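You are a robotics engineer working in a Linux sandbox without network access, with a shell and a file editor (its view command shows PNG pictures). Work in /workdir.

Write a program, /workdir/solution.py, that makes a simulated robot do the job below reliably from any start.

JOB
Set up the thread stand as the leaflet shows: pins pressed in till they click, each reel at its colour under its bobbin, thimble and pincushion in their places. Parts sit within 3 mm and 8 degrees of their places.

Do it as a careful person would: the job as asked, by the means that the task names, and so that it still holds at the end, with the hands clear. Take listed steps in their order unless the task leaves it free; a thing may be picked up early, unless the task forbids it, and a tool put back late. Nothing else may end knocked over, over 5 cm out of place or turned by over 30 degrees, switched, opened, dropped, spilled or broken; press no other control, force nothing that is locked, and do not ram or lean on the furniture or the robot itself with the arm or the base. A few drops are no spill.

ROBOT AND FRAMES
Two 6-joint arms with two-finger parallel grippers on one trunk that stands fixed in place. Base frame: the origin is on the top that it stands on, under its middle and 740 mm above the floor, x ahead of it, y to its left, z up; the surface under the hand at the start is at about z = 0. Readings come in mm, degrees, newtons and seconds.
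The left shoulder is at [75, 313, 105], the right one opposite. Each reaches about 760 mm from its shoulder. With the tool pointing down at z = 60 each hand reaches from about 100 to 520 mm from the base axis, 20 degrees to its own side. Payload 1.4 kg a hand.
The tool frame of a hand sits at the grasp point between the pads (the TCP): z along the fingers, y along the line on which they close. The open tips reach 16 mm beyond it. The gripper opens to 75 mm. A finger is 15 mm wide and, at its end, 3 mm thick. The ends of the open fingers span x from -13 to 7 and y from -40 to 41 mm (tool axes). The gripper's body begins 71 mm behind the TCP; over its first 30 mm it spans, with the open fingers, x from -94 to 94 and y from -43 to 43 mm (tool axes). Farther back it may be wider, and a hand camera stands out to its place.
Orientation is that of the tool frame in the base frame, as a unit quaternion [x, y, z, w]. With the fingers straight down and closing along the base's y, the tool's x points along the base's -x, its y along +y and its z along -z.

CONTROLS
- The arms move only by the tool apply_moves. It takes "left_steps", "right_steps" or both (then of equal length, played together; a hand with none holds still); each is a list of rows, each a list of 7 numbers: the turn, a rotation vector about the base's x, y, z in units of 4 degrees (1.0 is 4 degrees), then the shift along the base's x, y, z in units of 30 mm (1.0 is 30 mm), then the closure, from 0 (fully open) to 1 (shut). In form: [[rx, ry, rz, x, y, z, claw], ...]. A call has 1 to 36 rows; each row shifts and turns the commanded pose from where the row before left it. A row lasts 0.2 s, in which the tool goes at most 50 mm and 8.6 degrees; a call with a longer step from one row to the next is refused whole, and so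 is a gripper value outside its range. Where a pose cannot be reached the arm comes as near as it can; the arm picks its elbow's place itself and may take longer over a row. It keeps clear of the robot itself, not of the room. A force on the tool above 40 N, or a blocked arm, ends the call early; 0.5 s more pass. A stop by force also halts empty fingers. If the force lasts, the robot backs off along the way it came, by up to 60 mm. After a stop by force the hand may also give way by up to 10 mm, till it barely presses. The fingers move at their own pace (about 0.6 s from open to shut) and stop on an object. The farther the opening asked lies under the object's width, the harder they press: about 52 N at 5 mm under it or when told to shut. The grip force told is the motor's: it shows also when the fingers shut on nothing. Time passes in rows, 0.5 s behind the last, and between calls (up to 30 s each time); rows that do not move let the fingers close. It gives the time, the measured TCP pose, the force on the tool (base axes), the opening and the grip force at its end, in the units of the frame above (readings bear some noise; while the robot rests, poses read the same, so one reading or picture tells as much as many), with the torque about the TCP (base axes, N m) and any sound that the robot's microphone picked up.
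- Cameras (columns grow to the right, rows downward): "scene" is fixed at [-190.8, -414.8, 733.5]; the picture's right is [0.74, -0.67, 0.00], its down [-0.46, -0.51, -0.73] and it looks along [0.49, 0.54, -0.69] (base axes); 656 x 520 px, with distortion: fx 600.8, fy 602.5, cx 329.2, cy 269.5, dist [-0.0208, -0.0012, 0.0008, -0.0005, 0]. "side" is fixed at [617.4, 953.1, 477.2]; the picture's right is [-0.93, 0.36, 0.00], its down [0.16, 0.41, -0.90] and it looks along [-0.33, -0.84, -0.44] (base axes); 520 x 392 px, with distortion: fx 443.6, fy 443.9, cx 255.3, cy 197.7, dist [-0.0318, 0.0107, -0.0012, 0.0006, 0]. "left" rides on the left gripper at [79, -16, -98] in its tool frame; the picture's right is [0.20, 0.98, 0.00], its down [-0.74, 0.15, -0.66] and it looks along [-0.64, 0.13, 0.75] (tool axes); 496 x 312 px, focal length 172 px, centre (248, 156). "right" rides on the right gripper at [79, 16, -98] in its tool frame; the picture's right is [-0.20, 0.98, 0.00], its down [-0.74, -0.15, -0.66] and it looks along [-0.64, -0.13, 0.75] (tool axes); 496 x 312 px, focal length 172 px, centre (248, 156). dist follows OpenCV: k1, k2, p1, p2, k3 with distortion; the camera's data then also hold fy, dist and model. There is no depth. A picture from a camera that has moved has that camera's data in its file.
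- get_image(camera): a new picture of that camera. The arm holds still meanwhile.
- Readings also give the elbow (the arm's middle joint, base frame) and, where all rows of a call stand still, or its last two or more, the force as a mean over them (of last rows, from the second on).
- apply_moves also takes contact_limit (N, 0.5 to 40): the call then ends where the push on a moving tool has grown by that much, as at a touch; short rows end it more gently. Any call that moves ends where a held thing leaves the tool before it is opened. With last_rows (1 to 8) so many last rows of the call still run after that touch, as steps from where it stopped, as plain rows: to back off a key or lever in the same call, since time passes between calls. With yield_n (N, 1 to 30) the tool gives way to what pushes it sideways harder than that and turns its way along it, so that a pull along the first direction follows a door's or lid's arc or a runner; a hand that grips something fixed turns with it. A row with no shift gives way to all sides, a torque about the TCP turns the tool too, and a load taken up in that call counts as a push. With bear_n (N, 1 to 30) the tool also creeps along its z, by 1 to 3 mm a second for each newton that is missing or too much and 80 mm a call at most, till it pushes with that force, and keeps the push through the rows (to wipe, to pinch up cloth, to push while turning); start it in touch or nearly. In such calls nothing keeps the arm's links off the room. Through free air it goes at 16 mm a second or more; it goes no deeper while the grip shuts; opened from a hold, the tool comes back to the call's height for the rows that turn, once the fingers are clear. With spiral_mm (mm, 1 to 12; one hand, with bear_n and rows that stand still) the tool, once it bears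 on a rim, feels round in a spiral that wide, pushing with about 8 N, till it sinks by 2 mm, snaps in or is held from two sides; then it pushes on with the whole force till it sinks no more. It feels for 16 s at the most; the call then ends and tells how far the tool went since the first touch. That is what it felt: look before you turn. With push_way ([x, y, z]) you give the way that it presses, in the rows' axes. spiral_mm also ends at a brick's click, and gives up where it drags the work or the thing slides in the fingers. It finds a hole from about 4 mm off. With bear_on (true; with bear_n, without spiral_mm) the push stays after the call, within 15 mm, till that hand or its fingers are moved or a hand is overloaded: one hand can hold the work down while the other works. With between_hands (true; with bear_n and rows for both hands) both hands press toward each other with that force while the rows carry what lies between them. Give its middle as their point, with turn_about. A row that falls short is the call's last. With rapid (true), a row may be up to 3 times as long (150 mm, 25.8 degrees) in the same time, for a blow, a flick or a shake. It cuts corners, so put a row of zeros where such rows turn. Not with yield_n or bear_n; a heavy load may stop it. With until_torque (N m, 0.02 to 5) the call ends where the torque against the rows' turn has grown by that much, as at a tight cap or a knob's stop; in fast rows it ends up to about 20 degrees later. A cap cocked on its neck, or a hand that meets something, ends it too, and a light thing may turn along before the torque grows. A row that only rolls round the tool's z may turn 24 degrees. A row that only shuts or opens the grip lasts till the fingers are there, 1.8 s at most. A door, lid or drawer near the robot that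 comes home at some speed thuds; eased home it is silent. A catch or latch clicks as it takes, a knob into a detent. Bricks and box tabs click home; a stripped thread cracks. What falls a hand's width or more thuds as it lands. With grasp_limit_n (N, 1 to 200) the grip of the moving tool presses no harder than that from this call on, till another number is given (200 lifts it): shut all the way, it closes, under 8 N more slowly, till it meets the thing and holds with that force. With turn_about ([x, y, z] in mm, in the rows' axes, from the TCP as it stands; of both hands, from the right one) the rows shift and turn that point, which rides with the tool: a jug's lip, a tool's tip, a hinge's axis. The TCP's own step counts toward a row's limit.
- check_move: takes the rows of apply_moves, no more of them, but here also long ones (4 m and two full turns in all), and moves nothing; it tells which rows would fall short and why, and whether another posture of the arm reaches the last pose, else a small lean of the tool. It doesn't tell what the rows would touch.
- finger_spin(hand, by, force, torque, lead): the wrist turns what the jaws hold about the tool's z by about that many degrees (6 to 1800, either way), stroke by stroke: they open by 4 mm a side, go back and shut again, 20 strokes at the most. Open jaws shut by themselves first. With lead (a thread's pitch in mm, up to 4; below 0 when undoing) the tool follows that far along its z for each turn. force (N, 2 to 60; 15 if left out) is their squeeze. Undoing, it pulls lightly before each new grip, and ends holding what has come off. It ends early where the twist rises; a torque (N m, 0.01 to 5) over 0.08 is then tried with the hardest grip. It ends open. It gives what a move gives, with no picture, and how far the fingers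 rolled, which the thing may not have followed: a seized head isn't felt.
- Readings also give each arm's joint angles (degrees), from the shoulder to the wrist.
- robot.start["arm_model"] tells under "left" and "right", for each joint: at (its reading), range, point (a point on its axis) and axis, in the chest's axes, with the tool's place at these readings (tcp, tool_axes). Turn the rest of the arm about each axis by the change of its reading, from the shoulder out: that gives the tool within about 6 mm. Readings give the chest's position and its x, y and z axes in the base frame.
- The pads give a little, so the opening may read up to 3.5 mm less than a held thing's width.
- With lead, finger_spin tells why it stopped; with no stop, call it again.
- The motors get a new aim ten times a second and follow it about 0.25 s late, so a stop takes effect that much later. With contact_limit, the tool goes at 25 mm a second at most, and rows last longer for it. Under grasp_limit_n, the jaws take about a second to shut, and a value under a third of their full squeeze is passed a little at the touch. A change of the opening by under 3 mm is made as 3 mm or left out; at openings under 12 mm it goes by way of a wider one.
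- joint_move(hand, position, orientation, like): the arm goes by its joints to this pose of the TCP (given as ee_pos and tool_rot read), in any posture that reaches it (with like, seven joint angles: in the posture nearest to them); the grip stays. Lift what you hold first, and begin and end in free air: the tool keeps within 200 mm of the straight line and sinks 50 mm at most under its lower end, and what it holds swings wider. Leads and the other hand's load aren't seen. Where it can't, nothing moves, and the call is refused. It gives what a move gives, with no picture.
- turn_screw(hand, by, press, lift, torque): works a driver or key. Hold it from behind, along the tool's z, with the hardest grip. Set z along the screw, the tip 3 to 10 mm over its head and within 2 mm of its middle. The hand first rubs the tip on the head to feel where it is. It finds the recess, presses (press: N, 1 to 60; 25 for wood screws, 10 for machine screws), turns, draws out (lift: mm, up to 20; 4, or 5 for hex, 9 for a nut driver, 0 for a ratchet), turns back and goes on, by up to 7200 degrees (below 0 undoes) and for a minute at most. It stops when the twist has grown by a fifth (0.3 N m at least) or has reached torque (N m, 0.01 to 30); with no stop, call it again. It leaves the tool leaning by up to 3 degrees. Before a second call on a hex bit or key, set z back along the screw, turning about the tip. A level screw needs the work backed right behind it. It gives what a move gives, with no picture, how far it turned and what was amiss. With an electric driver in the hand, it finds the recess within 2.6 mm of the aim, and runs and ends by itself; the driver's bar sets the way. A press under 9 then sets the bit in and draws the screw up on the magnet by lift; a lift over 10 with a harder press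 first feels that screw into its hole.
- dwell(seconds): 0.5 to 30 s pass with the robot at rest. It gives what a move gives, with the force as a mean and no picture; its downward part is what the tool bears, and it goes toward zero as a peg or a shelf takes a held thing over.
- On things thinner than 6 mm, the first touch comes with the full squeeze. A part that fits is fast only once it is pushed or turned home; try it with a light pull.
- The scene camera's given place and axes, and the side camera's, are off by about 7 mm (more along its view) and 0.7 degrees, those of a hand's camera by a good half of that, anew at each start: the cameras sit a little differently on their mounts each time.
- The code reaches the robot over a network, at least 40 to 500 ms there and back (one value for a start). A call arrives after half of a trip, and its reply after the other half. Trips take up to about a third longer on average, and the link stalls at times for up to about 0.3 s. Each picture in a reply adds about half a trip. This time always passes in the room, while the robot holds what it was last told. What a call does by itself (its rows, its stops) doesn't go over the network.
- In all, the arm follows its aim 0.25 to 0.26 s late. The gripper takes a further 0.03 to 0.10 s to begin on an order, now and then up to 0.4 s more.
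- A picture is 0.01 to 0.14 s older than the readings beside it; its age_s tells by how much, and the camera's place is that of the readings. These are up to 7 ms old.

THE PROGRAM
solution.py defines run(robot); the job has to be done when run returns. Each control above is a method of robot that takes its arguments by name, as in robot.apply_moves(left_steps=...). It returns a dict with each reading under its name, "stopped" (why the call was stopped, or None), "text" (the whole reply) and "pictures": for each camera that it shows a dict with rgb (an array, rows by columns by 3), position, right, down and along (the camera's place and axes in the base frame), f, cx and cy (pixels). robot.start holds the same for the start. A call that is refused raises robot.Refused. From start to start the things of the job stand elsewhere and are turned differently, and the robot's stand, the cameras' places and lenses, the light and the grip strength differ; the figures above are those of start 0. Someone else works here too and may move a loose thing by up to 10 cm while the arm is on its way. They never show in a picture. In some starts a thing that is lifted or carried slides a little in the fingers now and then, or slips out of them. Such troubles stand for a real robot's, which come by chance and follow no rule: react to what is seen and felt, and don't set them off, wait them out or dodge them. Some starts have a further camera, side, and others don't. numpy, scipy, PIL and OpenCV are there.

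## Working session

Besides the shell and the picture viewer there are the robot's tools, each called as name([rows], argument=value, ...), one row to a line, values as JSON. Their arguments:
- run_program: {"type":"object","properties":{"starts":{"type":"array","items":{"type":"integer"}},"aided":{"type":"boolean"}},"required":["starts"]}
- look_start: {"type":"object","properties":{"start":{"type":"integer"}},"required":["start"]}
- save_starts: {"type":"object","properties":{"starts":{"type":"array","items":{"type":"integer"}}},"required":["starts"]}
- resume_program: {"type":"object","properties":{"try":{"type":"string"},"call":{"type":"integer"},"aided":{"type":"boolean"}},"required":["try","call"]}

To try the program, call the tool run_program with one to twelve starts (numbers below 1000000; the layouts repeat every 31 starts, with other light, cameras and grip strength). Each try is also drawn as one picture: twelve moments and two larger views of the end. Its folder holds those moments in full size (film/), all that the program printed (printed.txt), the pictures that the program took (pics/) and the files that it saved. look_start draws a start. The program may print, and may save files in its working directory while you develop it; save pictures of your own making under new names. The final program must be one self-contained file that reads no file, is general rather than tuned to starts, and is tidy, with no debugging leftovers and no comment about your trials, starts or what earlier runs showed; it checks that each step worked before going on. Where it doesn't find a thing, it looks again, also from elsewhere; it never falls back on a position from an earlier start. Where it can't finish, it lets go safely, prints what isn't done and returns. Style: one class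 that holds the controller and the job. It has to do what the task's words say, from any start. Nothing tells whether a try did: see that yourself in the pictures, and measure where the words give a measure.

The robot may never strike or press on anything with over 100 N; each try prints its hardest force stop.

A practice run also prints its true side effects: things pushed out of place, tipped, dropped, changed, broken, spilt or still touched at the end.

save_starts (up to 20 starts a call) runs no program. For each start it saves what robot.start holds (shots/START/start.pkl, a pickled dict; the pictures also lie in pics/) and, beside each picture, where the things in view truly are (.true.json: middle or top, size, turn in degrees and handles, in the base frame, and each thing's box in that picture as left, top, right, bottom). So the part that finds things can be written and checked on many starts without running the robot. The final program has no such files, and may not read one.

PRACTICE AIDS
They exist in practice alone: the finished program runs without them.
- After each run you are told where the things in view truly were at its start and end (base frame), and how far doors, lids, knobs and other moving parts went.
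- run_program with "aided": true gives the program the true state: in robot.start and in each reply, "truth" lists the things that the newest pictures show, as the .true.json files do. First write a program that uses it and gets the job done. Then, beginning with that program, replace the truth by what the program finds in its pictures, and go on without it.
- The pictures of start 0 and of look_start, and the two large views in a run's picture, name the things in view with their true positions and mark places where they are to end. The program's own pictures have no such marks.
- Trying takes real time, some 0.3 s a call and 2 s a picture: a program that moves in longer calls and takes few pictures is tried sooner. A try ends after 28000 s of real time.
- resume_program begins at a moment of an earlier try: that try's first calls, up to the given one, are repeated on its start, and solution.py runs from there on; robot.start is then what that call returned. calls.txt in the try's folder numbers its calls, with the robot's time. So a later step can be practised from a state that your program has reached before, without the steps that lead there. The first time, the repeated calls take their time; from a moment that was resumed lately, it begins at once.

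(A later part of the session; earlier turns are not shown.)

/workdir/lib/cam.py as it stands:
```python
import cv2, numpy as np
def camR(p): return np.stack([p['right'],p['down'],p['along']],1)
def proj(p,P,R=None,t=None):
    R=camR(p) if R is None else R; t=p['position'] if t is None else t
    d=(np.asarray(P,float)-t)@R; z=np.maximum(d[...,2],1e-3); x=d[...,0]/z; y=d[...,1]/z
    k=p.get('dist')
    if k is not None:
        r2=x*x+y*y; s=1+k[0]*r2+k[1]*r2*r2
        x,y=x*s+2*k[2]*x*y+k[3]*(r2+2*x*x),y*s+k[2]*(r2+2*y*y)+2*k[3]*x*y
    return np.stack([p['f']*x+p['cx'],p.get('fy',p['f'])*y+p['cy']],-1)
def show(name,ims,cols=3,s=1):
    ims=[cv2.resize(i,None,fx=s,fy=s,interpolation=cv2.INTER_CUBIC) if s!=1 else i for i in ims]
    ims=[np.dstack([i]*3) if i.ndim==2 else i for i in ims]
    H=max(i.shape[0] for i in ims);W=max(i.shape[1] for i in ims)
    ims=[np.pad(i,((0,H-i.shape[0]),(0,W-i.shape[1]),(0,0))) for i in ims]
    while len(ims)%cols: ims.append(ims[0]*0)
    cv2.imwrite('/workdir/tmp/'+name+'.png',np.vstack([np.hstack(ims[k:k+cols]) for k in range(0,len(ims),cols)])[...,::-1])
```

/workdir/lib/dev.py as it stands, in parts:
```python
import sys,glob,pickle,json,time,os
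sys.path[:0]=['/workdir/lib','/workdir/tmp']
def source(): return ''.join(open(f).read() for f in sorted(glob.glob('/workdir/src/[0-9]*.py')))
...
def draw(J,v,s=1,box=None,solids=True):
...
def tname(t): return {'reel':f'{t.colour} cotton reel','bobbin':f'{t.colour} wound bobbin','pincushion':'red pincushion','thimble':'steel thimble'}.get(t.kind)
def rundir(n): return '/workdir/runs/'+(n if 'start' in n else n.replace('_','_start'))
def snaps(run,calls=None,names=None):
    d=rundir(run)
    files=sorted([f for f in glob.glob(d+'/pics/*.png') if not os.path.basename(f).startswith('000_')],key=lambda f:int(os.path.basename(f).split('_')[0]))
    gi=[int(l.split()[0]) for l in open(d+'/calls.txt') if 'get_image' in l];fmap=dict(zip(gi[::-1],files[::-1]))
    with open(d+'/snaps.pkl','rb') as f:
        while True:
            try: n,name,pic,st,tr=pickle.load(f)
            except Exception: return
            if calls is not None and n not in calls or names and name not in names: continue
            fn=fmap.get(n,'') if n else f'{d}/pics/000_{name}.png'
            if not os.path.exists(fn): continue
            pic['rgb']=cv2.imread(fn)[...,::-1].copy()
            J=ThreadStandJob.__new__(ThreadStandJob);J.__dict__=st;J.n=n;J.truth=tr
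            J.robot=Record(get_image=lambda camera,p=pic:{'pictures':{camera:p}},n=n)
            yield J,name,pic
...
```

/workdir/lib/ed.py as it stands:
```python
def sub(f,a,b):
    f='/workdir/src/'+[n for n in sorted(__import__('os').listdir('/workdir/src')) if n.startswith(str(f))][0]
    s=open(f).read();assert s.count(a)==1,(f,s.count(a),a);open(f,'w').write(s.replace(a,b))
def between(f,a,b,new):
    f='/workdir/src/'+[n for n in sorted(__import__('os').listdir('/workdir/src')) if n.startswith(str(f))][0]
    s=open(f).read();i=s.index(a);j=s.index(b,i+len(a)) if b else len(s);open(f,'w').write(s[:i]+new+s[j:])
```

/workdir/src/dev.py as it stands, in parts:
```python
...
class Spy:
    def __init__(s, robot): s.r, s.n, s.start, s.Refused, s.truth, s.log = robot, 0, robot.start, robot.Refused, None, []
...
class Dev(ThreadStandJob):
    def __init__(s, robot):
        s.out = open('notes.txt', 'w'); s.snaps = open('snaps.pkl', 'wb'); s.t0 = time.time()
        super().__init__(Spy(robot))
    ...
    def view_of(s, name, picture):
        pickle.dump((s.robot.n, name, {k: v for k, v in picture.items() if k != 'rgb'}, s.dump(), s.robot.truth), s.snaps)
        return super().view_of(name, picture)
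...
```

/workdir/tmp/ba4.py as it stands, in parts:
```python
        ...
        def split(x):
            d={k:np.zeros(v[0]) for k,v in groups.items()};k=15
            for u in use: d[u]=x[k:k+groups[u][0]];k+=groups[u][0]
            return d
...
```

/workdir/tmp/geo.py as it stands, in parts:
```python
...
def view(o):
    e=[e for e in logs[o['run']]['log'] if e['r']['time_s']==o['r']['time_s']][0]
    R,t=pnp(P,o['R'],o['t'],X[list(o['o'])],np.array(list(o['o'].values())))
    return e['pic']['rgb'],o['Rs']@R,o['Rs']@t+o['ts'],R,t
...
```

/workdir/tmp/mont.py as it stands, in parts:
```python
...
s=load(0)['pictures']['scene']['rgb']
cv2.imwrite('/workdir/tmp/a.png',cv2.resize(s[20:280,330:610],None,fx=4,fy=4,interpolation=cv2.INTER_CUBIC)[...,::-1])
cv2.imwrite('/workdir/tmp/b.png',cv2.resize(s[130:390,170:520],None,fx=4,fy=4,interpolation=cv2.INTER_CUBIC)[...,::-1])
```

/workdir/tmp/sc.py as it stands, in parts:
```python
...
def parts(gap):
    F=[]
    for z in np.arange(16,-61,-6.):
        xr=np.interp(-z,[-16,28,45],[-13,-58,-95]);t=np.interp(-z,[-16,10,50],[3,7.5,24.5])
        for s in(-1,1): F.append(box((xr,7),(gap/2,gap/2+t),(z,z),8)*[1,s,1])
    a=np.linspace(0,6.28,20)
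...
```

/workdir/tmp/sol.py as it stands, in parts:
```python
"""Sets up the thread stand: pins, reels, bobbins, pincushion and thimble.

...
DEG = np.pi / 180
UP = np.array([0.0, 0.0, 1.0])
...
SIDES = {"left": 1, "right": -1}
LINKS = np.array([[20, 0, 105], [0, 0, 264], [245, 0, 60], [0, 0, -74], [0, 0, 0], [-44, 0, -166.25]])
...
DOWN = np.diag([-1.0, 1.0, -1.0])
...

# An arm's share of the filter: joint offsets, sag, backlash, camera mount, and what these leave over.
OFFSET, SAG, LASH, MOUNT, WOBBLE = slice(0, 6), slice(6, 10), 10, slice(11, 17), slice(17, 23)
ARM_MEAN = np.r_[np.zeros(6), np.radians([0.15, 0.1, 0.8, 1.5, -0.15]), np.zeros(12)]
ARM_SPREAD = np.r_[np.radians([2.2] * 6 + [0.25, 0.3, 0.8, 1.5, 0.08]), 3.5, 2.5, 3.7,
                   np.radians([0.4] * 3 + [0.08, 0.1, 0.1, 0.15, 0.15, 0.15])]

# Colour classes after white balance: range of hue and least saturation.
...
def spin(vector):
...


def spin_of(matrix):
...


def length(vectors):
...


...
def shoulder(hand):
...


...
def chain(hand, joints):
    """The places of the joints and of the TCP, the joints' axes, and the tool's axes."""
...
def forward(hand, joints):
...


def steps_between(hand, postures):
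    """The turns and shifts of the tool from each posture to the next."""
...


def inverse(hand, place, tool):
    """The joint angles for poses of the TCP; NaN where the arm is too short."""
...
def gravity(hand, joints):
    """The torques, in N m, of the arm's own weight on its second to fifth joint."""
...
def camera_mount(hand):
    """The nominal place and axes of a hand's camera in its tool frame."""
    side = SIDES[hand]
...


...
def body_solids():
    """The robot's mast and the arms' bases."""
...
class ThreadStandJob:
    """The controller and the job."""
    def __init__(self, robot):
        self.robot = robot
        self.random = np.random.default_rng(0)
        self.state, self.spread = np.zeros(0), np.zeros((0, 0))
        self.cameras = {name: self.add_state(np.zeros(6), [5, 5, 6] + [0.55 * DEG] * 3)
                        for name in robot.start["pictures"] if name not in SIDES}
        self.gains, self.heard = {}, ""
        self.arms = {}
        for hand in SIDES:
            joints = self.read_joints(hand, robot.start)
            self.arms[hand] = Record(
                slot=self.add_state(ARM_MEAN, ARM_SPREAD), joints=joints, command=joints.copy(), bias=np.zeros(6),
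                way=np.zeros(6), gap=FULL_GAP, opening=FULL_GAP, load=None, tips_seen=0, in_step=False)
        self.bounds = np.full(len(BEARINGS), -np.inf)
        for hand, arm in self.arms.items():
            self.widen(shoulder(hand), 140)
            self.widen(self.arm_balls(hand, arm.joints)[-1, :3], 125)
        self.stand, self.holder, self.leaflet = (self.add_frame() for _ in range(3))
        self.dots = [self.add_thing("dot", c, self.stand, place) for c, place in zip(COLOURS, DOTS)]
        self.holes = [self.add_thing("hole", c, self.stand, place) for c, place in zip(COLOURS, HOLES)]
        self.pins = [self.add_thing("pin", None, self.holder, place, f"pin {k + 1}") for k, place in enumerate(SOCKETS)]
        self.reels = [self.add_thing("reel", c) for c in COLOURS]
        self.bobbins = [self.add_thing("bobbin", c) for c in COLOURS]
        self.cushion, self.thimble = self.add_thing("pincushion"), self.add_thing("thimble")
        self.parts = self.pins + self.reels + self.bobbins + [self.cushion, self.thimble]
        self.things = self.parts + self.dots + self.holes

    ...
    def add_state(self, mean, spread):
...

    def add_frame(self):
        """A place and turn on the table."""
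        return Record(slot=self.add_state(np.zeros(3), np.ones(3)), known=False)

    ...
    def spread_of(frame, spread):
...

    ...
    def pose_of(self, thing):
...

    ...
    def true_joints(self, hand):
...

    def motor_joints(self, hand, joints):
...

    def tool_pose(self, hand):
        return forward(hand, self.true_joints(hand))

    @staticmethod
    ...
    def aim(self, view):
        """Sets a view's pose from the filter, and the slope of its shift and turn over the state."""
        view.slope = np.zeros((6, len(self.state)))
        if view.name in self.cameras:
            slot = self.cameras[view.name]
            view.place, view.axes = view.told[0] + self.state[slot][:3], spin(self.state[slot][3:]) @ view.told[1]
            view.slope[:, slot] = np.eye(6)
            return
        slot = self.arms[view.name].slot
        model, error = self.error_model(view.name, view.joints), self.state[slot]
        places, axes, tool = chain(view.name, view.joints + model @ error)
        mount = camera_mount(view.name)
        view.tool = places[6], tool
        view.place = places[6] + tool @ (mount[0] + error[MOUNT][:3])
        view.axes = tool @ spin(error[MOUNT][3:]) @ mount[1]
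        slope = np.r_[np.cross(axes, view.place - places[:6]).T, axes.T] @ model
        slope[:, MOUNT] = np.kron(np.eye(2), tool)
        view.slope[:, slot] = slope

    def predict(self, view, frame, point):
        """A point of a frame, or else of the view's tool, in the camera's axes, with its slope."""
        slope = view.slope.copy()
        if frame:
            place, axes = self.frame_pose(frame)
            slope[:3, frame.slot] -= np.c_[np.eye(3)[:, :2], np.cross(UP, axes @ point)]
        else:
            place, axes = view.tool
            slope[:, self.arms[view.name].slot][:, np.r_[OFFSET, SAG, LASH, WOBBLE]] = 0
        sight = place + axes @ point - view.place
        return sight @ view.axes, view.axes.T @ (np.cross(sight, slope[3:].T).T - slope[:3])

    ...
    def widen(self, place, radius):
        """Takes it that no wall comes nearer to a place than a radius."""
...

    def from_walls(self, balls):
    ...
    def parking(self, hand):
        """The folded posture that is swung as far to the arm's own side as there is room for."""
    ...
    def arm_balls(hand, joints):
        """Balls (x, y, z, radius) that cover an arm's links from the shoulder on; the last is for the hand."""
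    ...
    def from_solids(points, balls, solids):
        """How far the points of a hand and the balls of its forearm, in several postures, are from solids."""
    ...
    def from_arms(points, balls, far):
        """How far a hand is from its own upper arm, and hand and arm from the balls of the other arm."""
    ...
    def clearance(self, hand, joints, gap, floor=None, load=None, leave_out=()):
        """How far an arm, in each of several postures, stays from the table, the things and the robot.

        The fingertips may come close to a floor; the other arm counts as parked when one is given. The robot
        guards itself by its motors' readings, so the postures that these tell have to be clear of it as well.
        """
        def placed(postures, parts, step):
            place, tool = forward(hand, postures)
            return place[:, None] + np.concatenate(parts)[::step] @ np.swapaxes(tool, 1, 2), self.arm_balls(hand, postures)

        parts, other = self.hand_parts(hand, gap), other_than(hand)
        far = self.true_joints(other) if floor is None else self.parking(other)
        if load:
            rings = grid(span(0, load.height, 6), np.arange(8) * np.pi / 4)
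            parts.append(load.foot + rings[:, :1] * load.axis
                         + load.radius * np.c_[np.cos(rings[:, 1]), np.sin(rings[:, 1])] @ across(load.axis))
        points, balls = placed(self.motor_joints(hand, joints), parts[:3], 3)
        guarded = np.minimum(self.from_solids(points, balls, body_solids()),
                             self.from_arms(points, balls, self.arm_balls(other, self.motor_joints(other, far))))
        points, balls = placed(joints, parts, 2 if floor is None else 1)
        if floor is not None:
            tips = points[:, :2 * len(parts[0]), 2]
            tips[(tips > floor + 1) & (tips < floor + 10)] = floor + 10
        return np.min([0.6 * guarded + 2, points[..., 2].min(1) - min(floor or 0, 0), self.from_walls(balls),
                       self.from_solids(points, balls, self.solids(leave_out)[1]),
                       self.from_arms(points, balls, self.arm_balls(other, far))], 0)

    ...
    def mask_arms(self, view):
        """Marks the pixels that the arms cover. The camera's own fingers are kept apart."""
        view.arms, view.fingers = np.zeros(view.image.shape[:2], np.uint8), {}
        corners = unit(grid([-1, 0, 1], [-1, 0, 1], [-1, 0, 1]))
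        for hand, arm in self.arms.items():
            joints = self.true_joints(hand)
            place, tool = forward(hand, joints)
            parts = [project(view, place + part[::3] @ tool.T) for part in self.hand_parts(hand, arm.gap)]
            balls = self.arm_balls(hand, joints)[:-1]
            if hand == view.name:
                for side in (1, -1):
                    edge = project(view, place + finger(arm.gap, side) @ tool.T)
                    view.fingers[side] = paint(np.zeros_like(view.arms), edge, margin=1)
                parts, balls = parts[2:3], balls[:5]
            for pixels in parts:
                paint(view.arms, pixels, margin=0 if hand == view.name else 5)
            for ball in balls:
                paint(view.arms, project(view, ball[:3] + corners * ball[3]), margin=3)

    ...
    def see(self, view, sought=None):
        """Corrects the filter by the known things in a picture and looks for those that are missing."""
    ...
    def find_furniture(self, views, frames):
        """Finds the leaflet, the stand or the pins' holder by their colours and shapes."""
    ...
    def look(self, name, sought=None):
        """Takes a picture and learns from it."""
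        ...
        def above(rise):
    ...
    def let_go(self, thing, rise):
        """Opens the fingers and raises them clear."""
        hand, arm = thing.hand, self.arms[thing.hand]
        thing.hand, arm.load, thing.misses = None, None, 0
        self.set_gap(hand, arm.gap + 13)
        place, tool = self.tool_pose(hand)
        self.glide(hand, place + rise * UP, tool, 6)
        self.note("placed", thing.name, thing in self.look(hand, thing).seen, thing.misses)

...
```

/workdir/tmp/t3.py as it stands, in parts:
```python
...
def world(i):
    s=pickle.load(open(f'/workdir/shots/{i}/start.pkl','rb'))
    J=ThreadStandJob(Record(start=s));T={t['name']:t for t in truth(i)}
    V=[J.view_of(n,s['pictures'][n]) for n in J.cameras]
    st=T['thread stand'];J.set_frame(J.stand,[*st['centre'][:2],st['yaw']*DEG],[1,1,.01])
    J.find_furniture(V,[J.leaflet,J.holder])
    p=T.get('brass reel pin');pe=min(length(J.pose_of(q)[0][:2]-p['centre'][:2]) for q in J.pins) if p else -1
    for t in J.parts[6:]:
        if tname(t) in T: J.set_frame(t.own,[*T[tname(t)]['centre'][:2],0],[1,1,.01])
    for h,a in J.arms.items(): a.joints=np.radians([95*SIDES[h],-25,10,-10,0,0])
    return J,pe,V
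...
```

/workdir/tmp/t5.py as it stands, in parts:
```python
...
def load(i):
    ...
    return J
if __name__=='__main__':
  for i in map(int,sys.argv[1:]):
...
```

```bash
cd /workdir && cat > tmp/gauge3.py <<'E'
import sys;sys.path[:0]=['/workdir/lib']
from dev import *
import sol
from scipy.optimize import least_squares
L0=sol.LINKS.copy()
def cam(h,q,way,x,base,tl,links):
    e=x[:6]+np.c_[np.zeros(len(q)),gravity(h,q)*x[6:10],np.zeros(len(q))];e[:,0]+=x[10]*way[:,0]
    sol.LINKS=L0+links
    p,t=forward(h,q+e);sol.LINKS=L0
    m=camera_mount(h)
    return p+base+t@(m[0]+x[11:14]+tl),t@spin(x[14:17])@m[1]
rows=[]
for f in sorted(glob.glob('tmp/obs_0*.pkl')):
    O,X=pickle.load(open(f,'rb'))
    for h in SIDES:
        o=O[h]
        if len(o)<25: continue
        q=np.array([a['joints'] for a in o]);way=np.array([a['way'] for a in o]);P=np.array([a['P'] for a in o]);px=np.array([a['px'] for a in o]);out=[]
        for mode in ('base','tool','links','both'):
            def un(x):
                links=np.zeros((6,3));base=tl=np.zeros(3)
                if mode=='base': base=x[17:20]
                if mode=='tool': tl=x[17:20]
                if mode=='both': base=x[17:20];tl=x[20:23]
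                if mode=='links': links[0,0],links[0,1],links[0,2]=x[17:20]
                return base,tl,links
            def res(x):
                p,R=cam(h,q,way,x,*un(x));l=np.einsum('ni,nij->nj',P-p,R)
                r=(l[:,:2]/l[:,2:]*o[0]['focal']+o[0]['centre']-px)/.7
                return np.r_[r.ravel(),(x[:11]-ARM_MEAN[:11])/ARM_SPREAD[:11],(x[11:14]-X[h][11:14])/1,x[14:17]/ARM_SPREAD[14:17],x[17:]/15]
            s=least_squares(res,np.r_[X[h][:17],np.zeros(6)],loss='soft_l1',x_scale=np.r_[ARM_SPREAD[:17],[15]*6])
            out.append('%s %.0f %s'%(mode,s.cost,s.x[17:23 if mode=='both' else 20].round(1)))
            if mode=='base':
                x=s.x;ref=inverse(h,np.array([398,295*SIDES[h],120.]),DOWN)[None]
                e=x[:6]+np.r_[0,gravity(h,ref)[0]*x[6:10],0];p,t=forward(h,ref+e);p0,t0=forward(h,ref)
                rows.append((f[8:-4],h,(x[:6]/DEG).round(1),(x[6:10]/DEG).round(2),x[17:20].round(1),(p-p0)[0].round(1),((p-p0)[0]+x[17:20]).round(1),(spin_of(t[0]@t0[0].T)/DEG).round(1)))
        print(f[8:-4],h,len(o),*out,sep=' | ')
for r in rows: print(*r)
E
python tmp/gauge3.py
```

```text
015_3 | left | 51 | base 11 [-3.   0.4  0. ] | tool 56 [-1.2 -0.5 -1.1] | links 56 [-4.5  2.4  0.2] | both 11 [-3.   0.4  0.3 -0.1 -0.1  0.3]
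015_3 | right | 39 | base 14 [ 1.9 -3.4  2.3] | tool 21 [ 0.3 -0.6 -0.8] | links 21 [2.7 0.8 0.7] | both 14 [ 1.9 -3.4  4.2  0.3 -0.7  1.7]
015_31 | left | 47 | base 17 [-0.   0.9  4.6] | tool 19 [-1.9  1.9 -3.1] | links 20 [-0.1  0.   4.2] | both 17 [-0.1  0.8  4.  -0.9  1.8 -1. ]
015_31 | right | 34 | base 10 [13.6  0.6  0.5] | tool 36 [ 1.3  0.1 -3. ] | links 31 [13.3 -7.8 -2.4] | both 9 [13.6  0.6  4.4  0.9  0.5  3.6]
015_36 | left | 48 | base 25 [10.9 -2.4  5.5] | tool 151 [-0.3  7.3  2.3] | links 153 [11.2  3.3 -7.8] | both 25 [10.9 -2.4  1.8 -0.8  1.1 -2.9]
015_4 | left | 42 | base 16 [-15.1   1.1   5.3] | tool 193 [-1.6  5.2 -8.3] | links 191 [-21.6   5.   13.8] | both 16 [-15.1   1.1   5.5  -0.5   0.3   0.5]
015_4 | right | 35 | base 12 [ 5.9 -4.5  3. ] | tool 33 [2.8 2.1 7.7] | links 35 [ 2.4 -1.3 -9.1] | both 11 [ 6.3 -3.7  7.9  1.5  2.4  4.6]
015_40 | left | 34 | base 10 [-10.6   1.5   2.7] | tool 103 [-5.4  1.3  4.6] | links 107 [ 6.1 -3.3  0.4] | both 9 [-10.6   1.5   1.   -2.2  -1.5  -1.4]
015_40 | right | 44 | base 12 [-9.3 -0.4 -1. ] | tool 121 [-1.5 -2.4 12.7] | links 124 [ 2.2  2.7 -8.7] | both 12 [-9.3 -0.5  2.3 -0.3  0.   3.1]
015_44 | left | 50 | base 15 [14.4 -1.2  4.6] | tool 266 [ -2.2  -0.3 -19.7] | links 258 [ 25.9 -10.5  18.6] | both 14 [14.3 -1.2  2.7 -1.5  1.3 -1.6]
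015_44 | right | 29 | base 8 [3.7 4.6 4.9] | tool 15 [ 0.2 -1.  -8.4] | links 14 [ 2.8 -3.2  8.3] | both 8 [ 3.7  4.8 -0.  -0.9 -0.  -4.3]
015_48 | left | 30 | base 8 [12.5 -0.8  0. ] | tool 58 [ 7.1 -0.4  1.5] | links 61 [7.3 3.8 1. ] | both 8 [12.5 -0.9  3.4  0.6  0.   3.4]
015_48 | right | 43 | base 21 [-14.    3.6   4.4] | tool 283 [-10.7  -5.7  14.7] | links 290 [  1.7  -6.5 -15.8] | both 20 [-13.9   3.5   0.3  -2.2   0.1  -3.1]
015_51 | left | 46 | base 22 [9.2 3.  2.9] | tool 193 [-0.8  4.1 -6.7] | links 190 [17.2  8.2  1. ] | both 21 [ 9.2  3.   6.4 -0.4  0.7  2.7]
015_3 left [-0.3 -0.5 -0.3 -0.6  0.6  1.5] [0.07 0.02 0.42 1.66] [-3.   0.4  0. ] [ 3.7 -1.2 -0.3] [ 0.7 -0.8 -0.3] [ 0.6 -0.8  1.2]
015_3 right [-0.1  0.4 -0.2 -0.4  2.4  0.5] [-0.04  0.13  0.64  1.37] [ 1.9 -3.4  2.3] [-0.2  6.  -2.2] [1.7 2.6 0.2] [2.4 0.1 0.4]
015_31 left [-0.6 -0.2  0.5 -1.1  0.4  0.9] [-0.01  0.11  0.02  1.37] [-0.   0.9  4.6] [ 0.4 -3.  -2.9] [ 0.3 -2.2  1.8] [ 0.4 -0.4  0.3]
015_31 right [0.4 0.1 0.5 2.2 0.2 0.7] [-0.04  0.08  0.15  1.38] [13.6  0.6  0.5] [-12.9   2.4  -0.1] [0.7 3.  0.4] [0.2 2.9 1.1]
015_36 left [-0.8 -0.8  1.7  0.6  2.1 -0. ] [-0.07  0.13  0.5   1.09] [10.9 -2.4  5.5] [-11.7   2.   -0.2] [-0.9 -0.5  5.4] [ 2.2  1.4 -0.8]
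015_4 left [-0.3 -0.2  0.4 -4.9  0.2  2.3] [-0.12  0.2   0.39  2.01] [-15.1   1.1   5.3] [15.  -3.2 -1.1] [-0.1 -2.1  4.2] [ 0.  -4.8  2. ]
015_4 right [-0.3  1.2  0.3  0.9  2.2 -2.6] [-0.16  0.01  0.35  1.28] [ 5.9 -4.5  3. ] [-4.8  6.5  0.7] [1.1 2.1 3.7] [ 2.2  1.1 -2.9]
015_40 left [ 0.1 -0.3 -0.1 -3.1 -0.5  1.4] [0.02 0.07 0.21 1.68] [-10.6   1.5   2.7] [12.  -1.8 -2.8] [ 1.3 -0.2 -0.2] [-0.5 -2.9  1.5]
015_40 right [ 0.1  0.4 -0.7 -2.  -0.2 -1.1] [-0.05 -0.01  0.49  1.48] [-9.3 -0.4 -1. ] [11.4  0.8  1.6] [2.1 0.3 0.6] [-0.2 -2.8 -1.1]
015_44 left [-0.2  0.3  1.1  1.5  0.3 -0.8] [-0.23  0.2   0.68  1.78] [14.4 -1.2  4.6] [-14.7   0.5   2.9] [-0.4 -0.7  7.5] [ 0.4  1.9 -1. ]
015_44 right [ 0.   0.1  0.6 -0.3  0.1  4.5] [-0.11  0.15  0.75  1.48] [3.7 4.6 4.9] [-4.2 -3.1 -0.7] [-0.4  1.5  4.3] [0.1 0.2 4.5]
015_48 left [-0.1 -0.1  0.5  1.8 -0.7 -2.9] [-0.05  0.06  0.2   1.68] [12.5 -0.8  0. ] [-10.7  -0.3   1.5] [ 1.8 -1.2  1.5] [-0.7  2.1 -3. ]
015_48 right [ 0.4  0.5 -0.3 -3.9 -1.7  0.6] [-0.11  0.13  0.43  2.19] [-14.    3.6   4.4] [15.2 -2.9 -1.2] [1.2 0.6 3.2] [-1.6 -4.   0.9]
015_51 left [ 0.1 -0.3  1.   0.4 -1.5  1.4] [-0.08  0.12  0.28  1.37] [9.2 3.  2.9] [-8.3 -4.4  0.1] [ 0.8 -1.4  3.1] [-1.5  1.1  1.5]
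```

```bash
cd /workdir && rm -rf src_bak2 && cp -r src src_bak2 && grep -n "chain(\|forward(\|inverse(\|arm_balls(\|shoulder(\|shoulder,\|gravity(\|steps_between(\|body_solids(" src/[0-9]*.py | cut -c1-175
```

```text
src/0_head.py:64:# Where a hand looks around: bearing and distance from its shoulder, turn and tilt of the tool.
src/0_head.py:144:def shoulder(hand):
src/0_head.py:152:def chain(hand, joints):
src/0_head.py:154:    places, axes, frame = [shoulder(hand) + np.zeros(joints.shape[:-1] + (3,))], [], np.eye(3)
src/0_head.py:162:def forward(hand, joints):
src/0_head.py:163:    places, _, tool = chain(hand, joints)
src/0_head.py:167:def steps_between(hand, postures):
src/0_head.py:169:    places, tools = forward(hand, np.array(postures))
src/0_head.py:173:def inverse(hand, place, tool):
src/0_head.py:176:    wrist = place - frame @ LINKS[5] - shoulder(hand)
src/0_head.py:191:def gravity(hand, joints):
src/0_head.py:193:    places, axes, tool = chain(hand, joints)
src/0_head.py:223:def body_solids():
src/0_head.py:227:    for x, y, _ in map(shoulder, SIDES):
src/1_filter.py:20:            self.widen(shoulder(hand), 140)
src/1_filter.py:21:            self.widen(self.arm_balls(hand, arm.joints)[-1, :3], 125)
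src/1_filter.py:85:        model[..., 1:5, SAG] = gravity(hand, joints)[..., None] * np.eye(4)
src/1_filter.py:100:        return forward(hand, self.true_joints(hand))
src/1_filter.py:108:        places, axes, tool = chain(hand, joints)
src/1_filter.py:139:        places, axes, tool = chain(view.name, view.joints + model @ error)
src/2_room.py:5:        found = [(None, solid) for solid in body_solids()]
src/2_room.py:38:        return postures[np.argmax(np.r_[self.from_walls(self.arm_balls(hand, postures[:-1])) > 10, True])]
src/2_room.py:41:    def arm_balls(hand, joints):
src/2_room.py:43:        places, _, tool = chain(hand, joints)
src/2_room.py:92:            place, tool = forward(hand, postures)
src/2_room.py:93:            return place[:, None] + np.concatenate(parts)[::step] @ np.swapaxes(tool, 1, 2), self.arm_balls(hand, postures)
src/2_room.py:102:        guarded = np.minimum(self.from_solids(points, balls, body_solids()),
src/2_room.py:103:                             self.from_arms(points, balls, self.arm_balls(other, self.motor_joints(other, far))))
src/2_room.py:110:                       self.from_arms(points, balls, self.arm_balls(other, far))], 0)
src/2_room.py:118:        wrist = chain(hand, motors)[0][..., 4, :2] - shoulder(hand)[:2]
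src/2_room.py:129:        end_places, tight = forward(hand, ends)[0], self.clearance(hand, ends, gap, load=arm.load)
src/2_room.py:132:            away = length(forward(hand, joints)[0][:, None] - end_places)
src/2_room.py:198:        low, high = inverse(hand, places, tools), inverse(hand, places + rise * UP, tools)
src/2_room.py:248:        cost = (length(spots - goal) + 2 * np.abs(length(spots - shoulder(hand)) - 300) - 4 * np.minimum(room, 90))
src/3_vision.py:28:            place, tool = forward(hand, joints)
src/3_vision.py:30:            balls = self.arm_balls(hand, joints)[:-1]
src/3_vision.py:287:                if not (foot[0] > -130 and min(length(foot - shoulder(h)) for h in SIDES) < 700 and scale * thing.radius > 2.5
src/4_motion.py:9:        places, axes, _ = chain(hand, path)
src/4_motion.py:18:        turns, shifts = steps_between(hand, commands)
src/4_motion.py:24:        turns, shifts = steps_between(hand, [arm.command, *commands])
src/4_motion.py:51:            place, tool = forward(hand, command)
src/4_motion.py:63:            places = forward(hand, np.linspace(a, b, 9))[0]
src/4_motion.py:79:        path = inverse(hand, start + shares * (place - start), spin(shares * twist) @ axes)
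src/4_motion.py:88:            places, axes, now = chain(hand, joints)
src/5_job.py:54:            place = shoulder(hand) + [out * np.cos(bearing), out * np.sin(bearing), height]
src/5_job.py:55:            joints = inverse(hand, place, attitude(bearing + yaw, tilt * DEG))
src/5_job.py:105:        self.travel(hand, inverse(hand, above(lift), tool), inverse(hand, above(0), tool))
src/5_job.py:152:        self.travel(thing.hand, inverse(thing.hand, foot + seat.rise * UP - tool @ thing.foot, tool))
src/6_work.py:35:        joints = inverse(hand, places, tool)
```

```bash
cd /workdir && cat > tmp/e1.py <<'E'
from ed import *
sub(0,'''# An arm's share of the filter: joint offsets, sag, backlash, camera mount, and what these leave over.
OFFSET, SAG, LASH, MOUNT, WOBBLE = slice(0, 6), slice(6, 10), 10, slice(11, 17), slice(17, 23)
ARM_MEAN = np.r_[np.zeros(6), np.radians([0.15, 0.1, 0.8, 1.5, -0.15]), np.zeros(12)]
ARM_SPREAD = np.r_[np.radians([2.2] * 6 + [0.25, 0.3, 0.8, 1.5, 0.08]), 3.5, 2.5, 3.7,
                   np.radians([0.4] * 3 + [0.08, 0.1, 0.1, 0.15, 0.15, 0.15])]
''','''# An arm's share of the filter: joint offsets, sag, backlash, camera mount, what these leave over, and the
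# shift of its base. Whatever the offsets are, the TCP is about where it reads when the arm is at home.
OFFSET, SAG, LASH, MOUNT, WOBBLE, BASE = slice(0, 6), slice(6, 10), 10, slice(11, 17), slice(17, 23), slice(23, 26)
ARM_MEAN = np.r_[np.zeros(6), np.radians([0.0, 0.1, 0.5, 1.5, -0.15]), np.zeros(12), 2, 0, 3]
ARM_SPREAD = np.r_[np.radians([0.7, 0.9, 1.1, 2.7, 2.2, 2.5, 0.25, 0.3, 0.8, 1.5, 0.08]), 3.5, 2.5, 3.7,
                   np.radians([0.4] * 3 + [0.08, 0.1, 0.1, 0.15, 0.15, 0.15]), 3, 3, 4]
HOME = np.radians([0, 26, -16, -9, 0, 0])
''')
sub(0,'''def chain(hand, joints):
    """The places of the joints and of the TCP, the joints' axes, and the tool's axes."""
    places, axes, frame = [shoulder(hand) + np.zeros(joints.shape[:-1] + (3,))], [], np.eye(3)
''','''def chain(joints, base=0.0):
    """The places of the joints and of the TCP, the joints' axes, and the tool's axes."""
    places, axes, frame = [base + np.zeros(joints.shape[:-1] + (3,))], [], np.eye(3)
''')
sub(0,'''def forward(hand, joints):
    places, _, tool = chain(hand, joints)''','''def forward(joints, base=0.0):
    places, _, tool = chain(joints, base)''')
sub(0,'def steps_between(hand, postures):','def steps_between(postures):')
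sub(0,'forward(hand, np.array(postures))','forward(np.array(postures))')
sub(0,'''def inverse(hand, place, tool):
    """The joint angles for poses of the TCP; NaN where the arm is too short."""''','''def inverse(place, tool):
    """The joint angles for poses of the TCP, counted from the arm's base; NaN where the arm is too short."""''')
sub(0,' - shoulder(hand)\n    swing','\n    swing')
sub(0,'def gravity(hand, joints):','def gravity(joints):')
sub(0,'places, axes, tool = chain(hand, joints)','places, axes, tool = chain(joints)')
sub(0,'def body_solids():','def body_solids(bases):')
sub(0,'in map(shoulder, SIDES):','in bases:')
sub(1,'''                slot=self.add_state(ARM_MEAN, ARM_SPREAD), joints''','''                slot=self.add_arm(), joints''')
sub(1,'self.widen(self.arm_balls(hand, arm.joints)[-1, :3], 125)','self.widen(self.arm_balls(arm.joints, shoulder(hand))[-1, :3], 125)')
sub(1,'''    def add_frame(self):''','''    def add_arm(self):
        slot, coupling = self.add_state(ARM_MEAN, ARM_SPREAD), np.eye(len(ARM_MEAN))
        places, axes, _ = chain(HOME)
        coupling[BASE, OFFSET] = -np.cross(axes, places[6] - places[:6]).T
        self.spread[slot, slot] = coupling @ self.spread[slot, slot] @ coupling.T
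        return slot

    def add_frame(self):''')
sub(1,'gravity(hand, joints)','gravity(joints)')
sub(1,'''    def tool_pose(self, hand):
        return forward(hand, self.true_joints(hand))
''','''    def base(self, hand):
        return shoulder(hand) + self.state[self.arms[hand].slot][BASE]

    def tool_pose(self, hand):
        return forward(self.true_joints(hand), self.base(hand))

    def posture(self, hand, place, tool):
        return inverse(place - self.base(hand), tool)
''')
sub(1,'places, axes, tool = chain(hand, joints)','places, axes, tool = chain(joints, shoulder(hand))')
sub(1,'chain(view.name, view.joints + model @ error)','chain(view.joints + model @ error, self.base(view.name))')
sub(1,'slope[:, MOUNT] = np.kron(np.eye(2), tool)','slope[:, MOUNT], slope[:3, BASE] = np.kron(np.eye(2), tool), np.eye(3)')
sub(1,'np.r_[OFFSET, SAG, LASH, WOBBLE]','np.r_[OFFSET, SAG, LASH, WOBBLE, BASE]')
sub(2,'for solid in body_solids()]','for solid in body_solids(map(self.base, SIDES))]')
sub(2,'return postures[np.argmax(np.r_[self.from_walls(self.arm_balls(hand, postures[:-1])) > 10, True])]','return postures[np.argmax(np.r_[self.from_walls(self.arm_balls(postures[:-1], shoulder(hand))) > 10, True])]')
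sub(2,'def arm_balls(hand, joints):','def arm_balls(joints, base):')
sub(2,'places, _, tool = chain(hand, joints)','places, _, tool = chain(joints, base)')
between(2,'        def placed(postures, parts, step):','        parts, other =','''        def placed(postures, base, parts, step):
            place, tool = forward(postures, base)
            points = place[:, None] + np.concatenate(parts)[::step] @ np.swapaxes(tool, 1, 2)
            return points, self.arm_balls(postures, base)

''')
between(2,'        points, balls = placed(self.motor_joints','        if floor is not None:','''        points, balls = placed(self.motor_joints(hand, joints), shoulder(hand), parts[:3], 3)
        far_balls = self.arm_balls(self.motor_joints(other, far), shoulder(other))
        guarded = np.minimum(self.from_solids(points, balls, body_solids(map(shoulder, SIDES))),
                             self.from_arms(points, balls, far_balls))
        points, balls = placed(joints, self.base(hand), parts, 2 if floor is None else 1)
''')
sub(2,'self.from_arms(points, balls, self.arm_balls(other, far))], 0)','self.from_arms(points, balls, self.arm_balls(far, self.base(other)))], 0)')
sub(2,'wrist = chain(hand, motors)[0][..., 4, :2] - shoulder(hand)[:2]','wrist = chain(motors)[0][..., 4, :2]')
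sub(2,'forward(hand, ends)[0]','forward(ends)[0]')
sub(2,'forward(hand, joints)[0][:, None]','forward(joints)[0][:, None]')
sub(2,'inverse(hand, places, tools), inverse(hand, places + rise * UP, tools)','self.posture(hand, places, tools), self.posture(hand, places + rise * UP, tools)')
sub(3,'''            joints = self.true_joints(hand)
            place, tool = forward(hand, joints)
''','''            place, tool = self.tool_pose(hand)
''')
sub(3,'self.arm_balls(hand, joints)[:-1]','self.arm_balls(self.true_joints(hand), self.base(hand))[:-1]')
sub(4,'chain(hand, path)','chain(path)')
sub(4,'steps_between(hand, commands)','steps_between(commands)')
sub(4,'steps_between(hand, [arm','steps_between([arm')
sub(4,'forward(hand, command)','forward(command, shoulder(hand))')
sub(4,'forward(hand, np.linspace(a, b, 9))','forward(np.linspace(a, b, 9))')
sub(4,'path = inverse(hand,','path = self.posture(hand,')
sub(4,'chain(hand, joints)','chain(joints, self.base(hand))')
sub(5,'joints = inverse(hand, place,','joints = self.posture(hand, place,')
sub(5,'inverse(hand, above(lift), tool), inverse(hand, above(0), tool)','self.posture(hand, above(lift), tool), self.posture(hand, above(0), tool)')
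sub(5,'inverse(thing.hand, foot','self.posture(thing.hand, foot')
sub(6,'inverse(hand, places, tool)','self.posture(hand, places, tool)')
E
PYTHONPATH=lib python tmp/e1.py && cat > tmp/boot.py <<'E'
"""Replays the survey pictures of a run with the present code, from a fresh filter."""
import sys,resource;sys.path[:0]=['/workdir/lib']
from dev import *
def load(run):
    d=rundir(run);files=sorted(glob.glob(d+'/pics/*.png'),key=lambda f:(int(os.path.basename(f).split('_')[0]),f));S=[]
    with open(d+'/snaps.pkl','rb') as f:
        while True:
            try: S.append(pickle.load(f))
            except Exception: break
    S0=[(s,f'{d}/pics/000_{s[1]}.png') for s in S if not s[0]]
    return S0+list(zip([s for s in S if s[0]],[f for f in files if not os.path.basename(f).startswith('000_')]))
def fresh(S):
    J=ThreadStandJob.__new__(ThreadStandJob);st=S[0][0][3];old=ThreadStandJob.read_joints
    ThreadStandJob.read_joints=staticmethod(lambda h,r:st['arms'][h].joints)
    J.__init__(Record(start={'pictures':dict.fromkeys(st['cameras'])}));ThreadStandJob.read_joints=staticmethod(old);return J
def step(J,item):
    (n,name,pic,st,tr),fn=item
    for hand,arm in J.arms.items():
        o=st['arms'][hand];moved=o.joints-arm.joints;arm.way,arm.joints,arm.gap=o.way,o.joints,o.gap
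        if length(moved)>.15*DEG:
            keep=0.93*np.exp(-length(moved)/(25*DEG));index=np.arange(len(J.state))[arm.slot][WOBBLE]
            J.state[index]*=keep;J.spread[index]*=keep;J.spread[:,index]*=keep;J.spread[index,index]+=(1-keep**2)*ARM_SPREAD[WOBBLE]**2
    pic=dict(pic,rgb=cv2.imread(fn)[...,::-1].copy());J.robot=Record(get_image=lambda camera,p=pic:{'pictures':{camera:p}},n=n);J.n=n
    return name,pic,st
def replay(run,hook=None):
    S=load(run);J=fresh(S);V=[];begun=False
    for item in S:
        name,pic,st=step(J,item)
        if not st['stand'].known:
            if name in SIDES: J.look(name)
            else: V.append(J.view_of(name,pic))
            continue
        if not begun:
            J.find_furniture(V,[J.stand,J.leaflet,J.holder]);begun=True
            for v in V: J.see(v)
        V.append(J.look(name));V[-1].n=J.n
        if hook: hook(J,V[-1])
    return J,V,{t['name']:t for s,_ in S for t in (s[4] or [])}
if __name__=='__main__':
  for run in sys.argv[1:]:
    J,V,T=replay(run);st=T['thread stand']
    def pe(): return round(min(length(J.pose_of(p)[0][:2]-T['brass reel pin']['centre'][:2]) for p in J.pins))
    e=J.state[J.stand.slot]-[*st['centre'][:2],st['yaw']*DEG];e[2]=(e[2]/DEG+180)%360-180
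    print(run,[sum(v.name==h for v in V) for h in SIDES],'stand',e.round(1),[d.sightings for d in J.dots],'leaf',J.state[J.leaflet.slot],'pin',pe(),end=' -> ')
    F=[v for v in V if v.name in J.cameras]
    J.find_furniture(F,[J.leaflet]);J.find_furniture(V,[J.holder]);print(J.state[J.leaflet.slot],pe())
    print('    ',[(t.name,t.sightings,t.misses,int(length(J.pose_of(t)[0][:2]-T[tname(t)]['centre'][:2])) if t.frame.known and tname(t) in T else None) for t in J.parts[6:] if not t.frame.known or t.sightings<2 or tname(t) not in T or length(J.pose_of(t)[0][:2]-T[tname(t)]['centre'][:2])>4],[int(J.parking(h)[0]/DEG) for h in SIDES],[(J.base(h)-shoulder(h)).round() for h in SIDES],flush=True)
E
(python tmp/boot.py 015_31 015_36 015_40 015_44 > tmp/o1 2>&1 & python tmp/boot.py 015_48 015_51 015_3 015_4 > tmp/o2 2>&1; wait); cat tmp/o1 tmp/o2
```

```text
015_31 [11, 5] stand [-1.6 -0.1 -0.7] [5, 8, 5, 2, 4, 3] leaf [543.9  158.     0.09] pin 13 -> [543.9  146.     0.09] 1
     [('red bobbin', 1, 0, 5), ('yellow bobbin', 6, 0, 4)] [75, 0] [array([-4.,  1.,  6.]), array([ 6., -2.,  6.])]
015_36 [9, 3] stand [-24.1  11.    1. ] [0, 0, 0, 0, 0, 0] leaf [464.57  20.    -0.86] pin 6 -> [504.19  -8.    -0.93] 5
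     [('red reel', 4, 0, 5), ('yellow reel', 6, 0, 4), ('green reel', 6, 0, 4), ('blue reel', 5, 0, 4), ('purple reel', 3, 0, 4), ('pink reel', 6, 0, 5), ('red bobbin', 3, 0, 7), ('yellow bobbin', 3, 0, 8), ('blue bobbin', 4, 0, 6), ('pink bobbin', 5, 0, 4), ('the pincushion', 6, 0, 4)] [59, 0] [array([ 9., -4.,  4.]), array([-20., -16.,   2.])]
015_40 [7, 10] stand [ 2.3  0.6 -0.2] [2, 3, 1, 3, 2, 2] leaf [478.48 -38.    -0.14] pin 17 -> [462.57 -38.    -0.14] 6
     [('green reel', 9, 0, 4)] [14, -75] [array([-11.,   4.,   3.]), array([-10.,  -2.,   4.])]
015_44 [10, 5] stand [ 3.6 -1.5  0.1] [4, 8, 2, 0, 2, 2] leaf [524.1  158.     0.02] pin 10 -> [526.1  154.    -0.03] 7
     [('purple reel', 10, 0, 4), ('red bobbin', 4, 0, 4), ('yellow bobbin', 3, 0, 5), ('blue bobbin', 6, 0, 4), ('pink bobbin', 6, 0, 4)] [75, 0] [array([15., -3.,  1.]), array([ 5., -0.,  4.])]
015_48 [6, 11] stand [ 6.   1.2 -0.1] [4, 4, 1, 4, 3, 1] leaf [ 514.1 -300.    -0.1] pin 8 -> [ 532.  -300.    -0.1] 9
     [('red reel', 8, 0, 8), ('yellow reel', 9, 0, 7), ('green reel', 5, 0, 8), ('blue reel', 6, 0, 6), ('purple reel', 7, 0, 7), ('pink reel', 5, 0, 7), ('red bobbin', 3, 0, 4), ('yellow bobbin', 7, 0, 6), ('blue bobbin', 2, 0, 4), ('purple bobbin', 4, 0, 4), ('pink bobbin', 6, 0, 5), ('the pincushion', 6, 0, 6), ('the thimble', 6, 0, 4)] [0, -75] [array([17.,  4., -1.]), array([-10.,   5.,   3.])]
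015_51 [11, 1] stand [0.9 1.  0.2] [6, 5, 4, 3, 4, 3] leaf [490.29 272.    -0.02] pin 3 -> [490.29 268.    -0.02] 2
     [('pink reel', 3, 0, 5), ('red bobbin', 1, 0, 2), ('the pincushion', 4, 0, 4), ('the thimble', 1, 1, 555)] [75, 0] [array([6., 4., 3.]), array([ 1., -3.,  5.])]
015_3 [11, 6] stand [-0.6 -0.3  0.4] [3, 5, 1, 3, 2, 3] leaf [486.38 258.    -0.09] pin 7 -> [496.29 256.    -0.07] 4
     [] [75, 0] [array([-4., -0.,  1.]), array([-0., -8.,  6.])]
015_4 [9, 5] stand [ 0.8 -3.9  0.6] [5, 5, 4, 2, 3, 5] leaf [514.19  52.    -0.12] pin 24 -> [504.19  52.    -0.05] 4
     [('red bobbin', 5, 0, 6), ('yellow bobbin', 7, 0, 5), ('green bobbin', 3, 0, 6), ('blue bobbin', 4, 0, 5), ('purple bobbin', 5, 0, 4), ('pink bobbin', 5, 0, 5)] [75, -14] [array([-16.,  -2.,   3.]), array([ 7., -9.,  4.])]
```

```bash
cd /workdir && cat > tmp/b2.py <<'E'
import sys;sys.path[:0]=['/workdir/lib','/workdir/tmp']
from boot import *
ims=[]
def hook(J,v):
    print(v.n,v.name,[t.name for t in v.seen].__len__(),[t.name for t in v.seen if t.frame is J.stand],J.spread_of(J.stand,J.spread).round(1))
    ims.append(cv2.resize(draw(J,v),(496,312)) if v.name in SIDES else None)
    if v.name not in SIDES: fixed[v.name]=draw(J,v)
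fixed={}
J,V,T=replay(sys.argv[1],hook);ims=[i for i in ims if i is not None]
ims+=[np.zeros_like(ims[0])]*(-len(ims)%4)
cv2.imwrite('tmp/a.png',np.vstack([np.hstack(ims[i:i+4]) for i in range(0,len(ims),4)])[...,::-1])
cv2.imwrite('tmp/b.png',np.hstack([cv2.resize(f,(984,780)) for f in fixed.values()])[...,::-1])
print(T['thread stand'])
E
python tmp/b2.py 015_36
```

```text
17 scene 8 [] 20.0
18 side 9 [] 20.0
20 left 7 [] 20.0
22 left 5 [] 20.0
24 left 6 [] 20.0
26 left 5 [] 20.0
28 left 7 [] 20.0
30 left 4 [] 20.0
32 left 12 [] 20.0
34 left 7 [] 20.0
36 left 5 [] 20.0
38 scene 6 [] 20.0
39 side 11 [] 20.0
41 right 3 [] 20.0
43 right 3 [] 20.0
45 right 4 [] 20.0
{'name': 'thread stand', 'centre': [364.0, 127.0, 24.0], 'size': [270.0, 147.0, 48.0], 'yaw': -43.0, 'tilt': 0, 'foot_top_z': [0.0, 48.0]}
```

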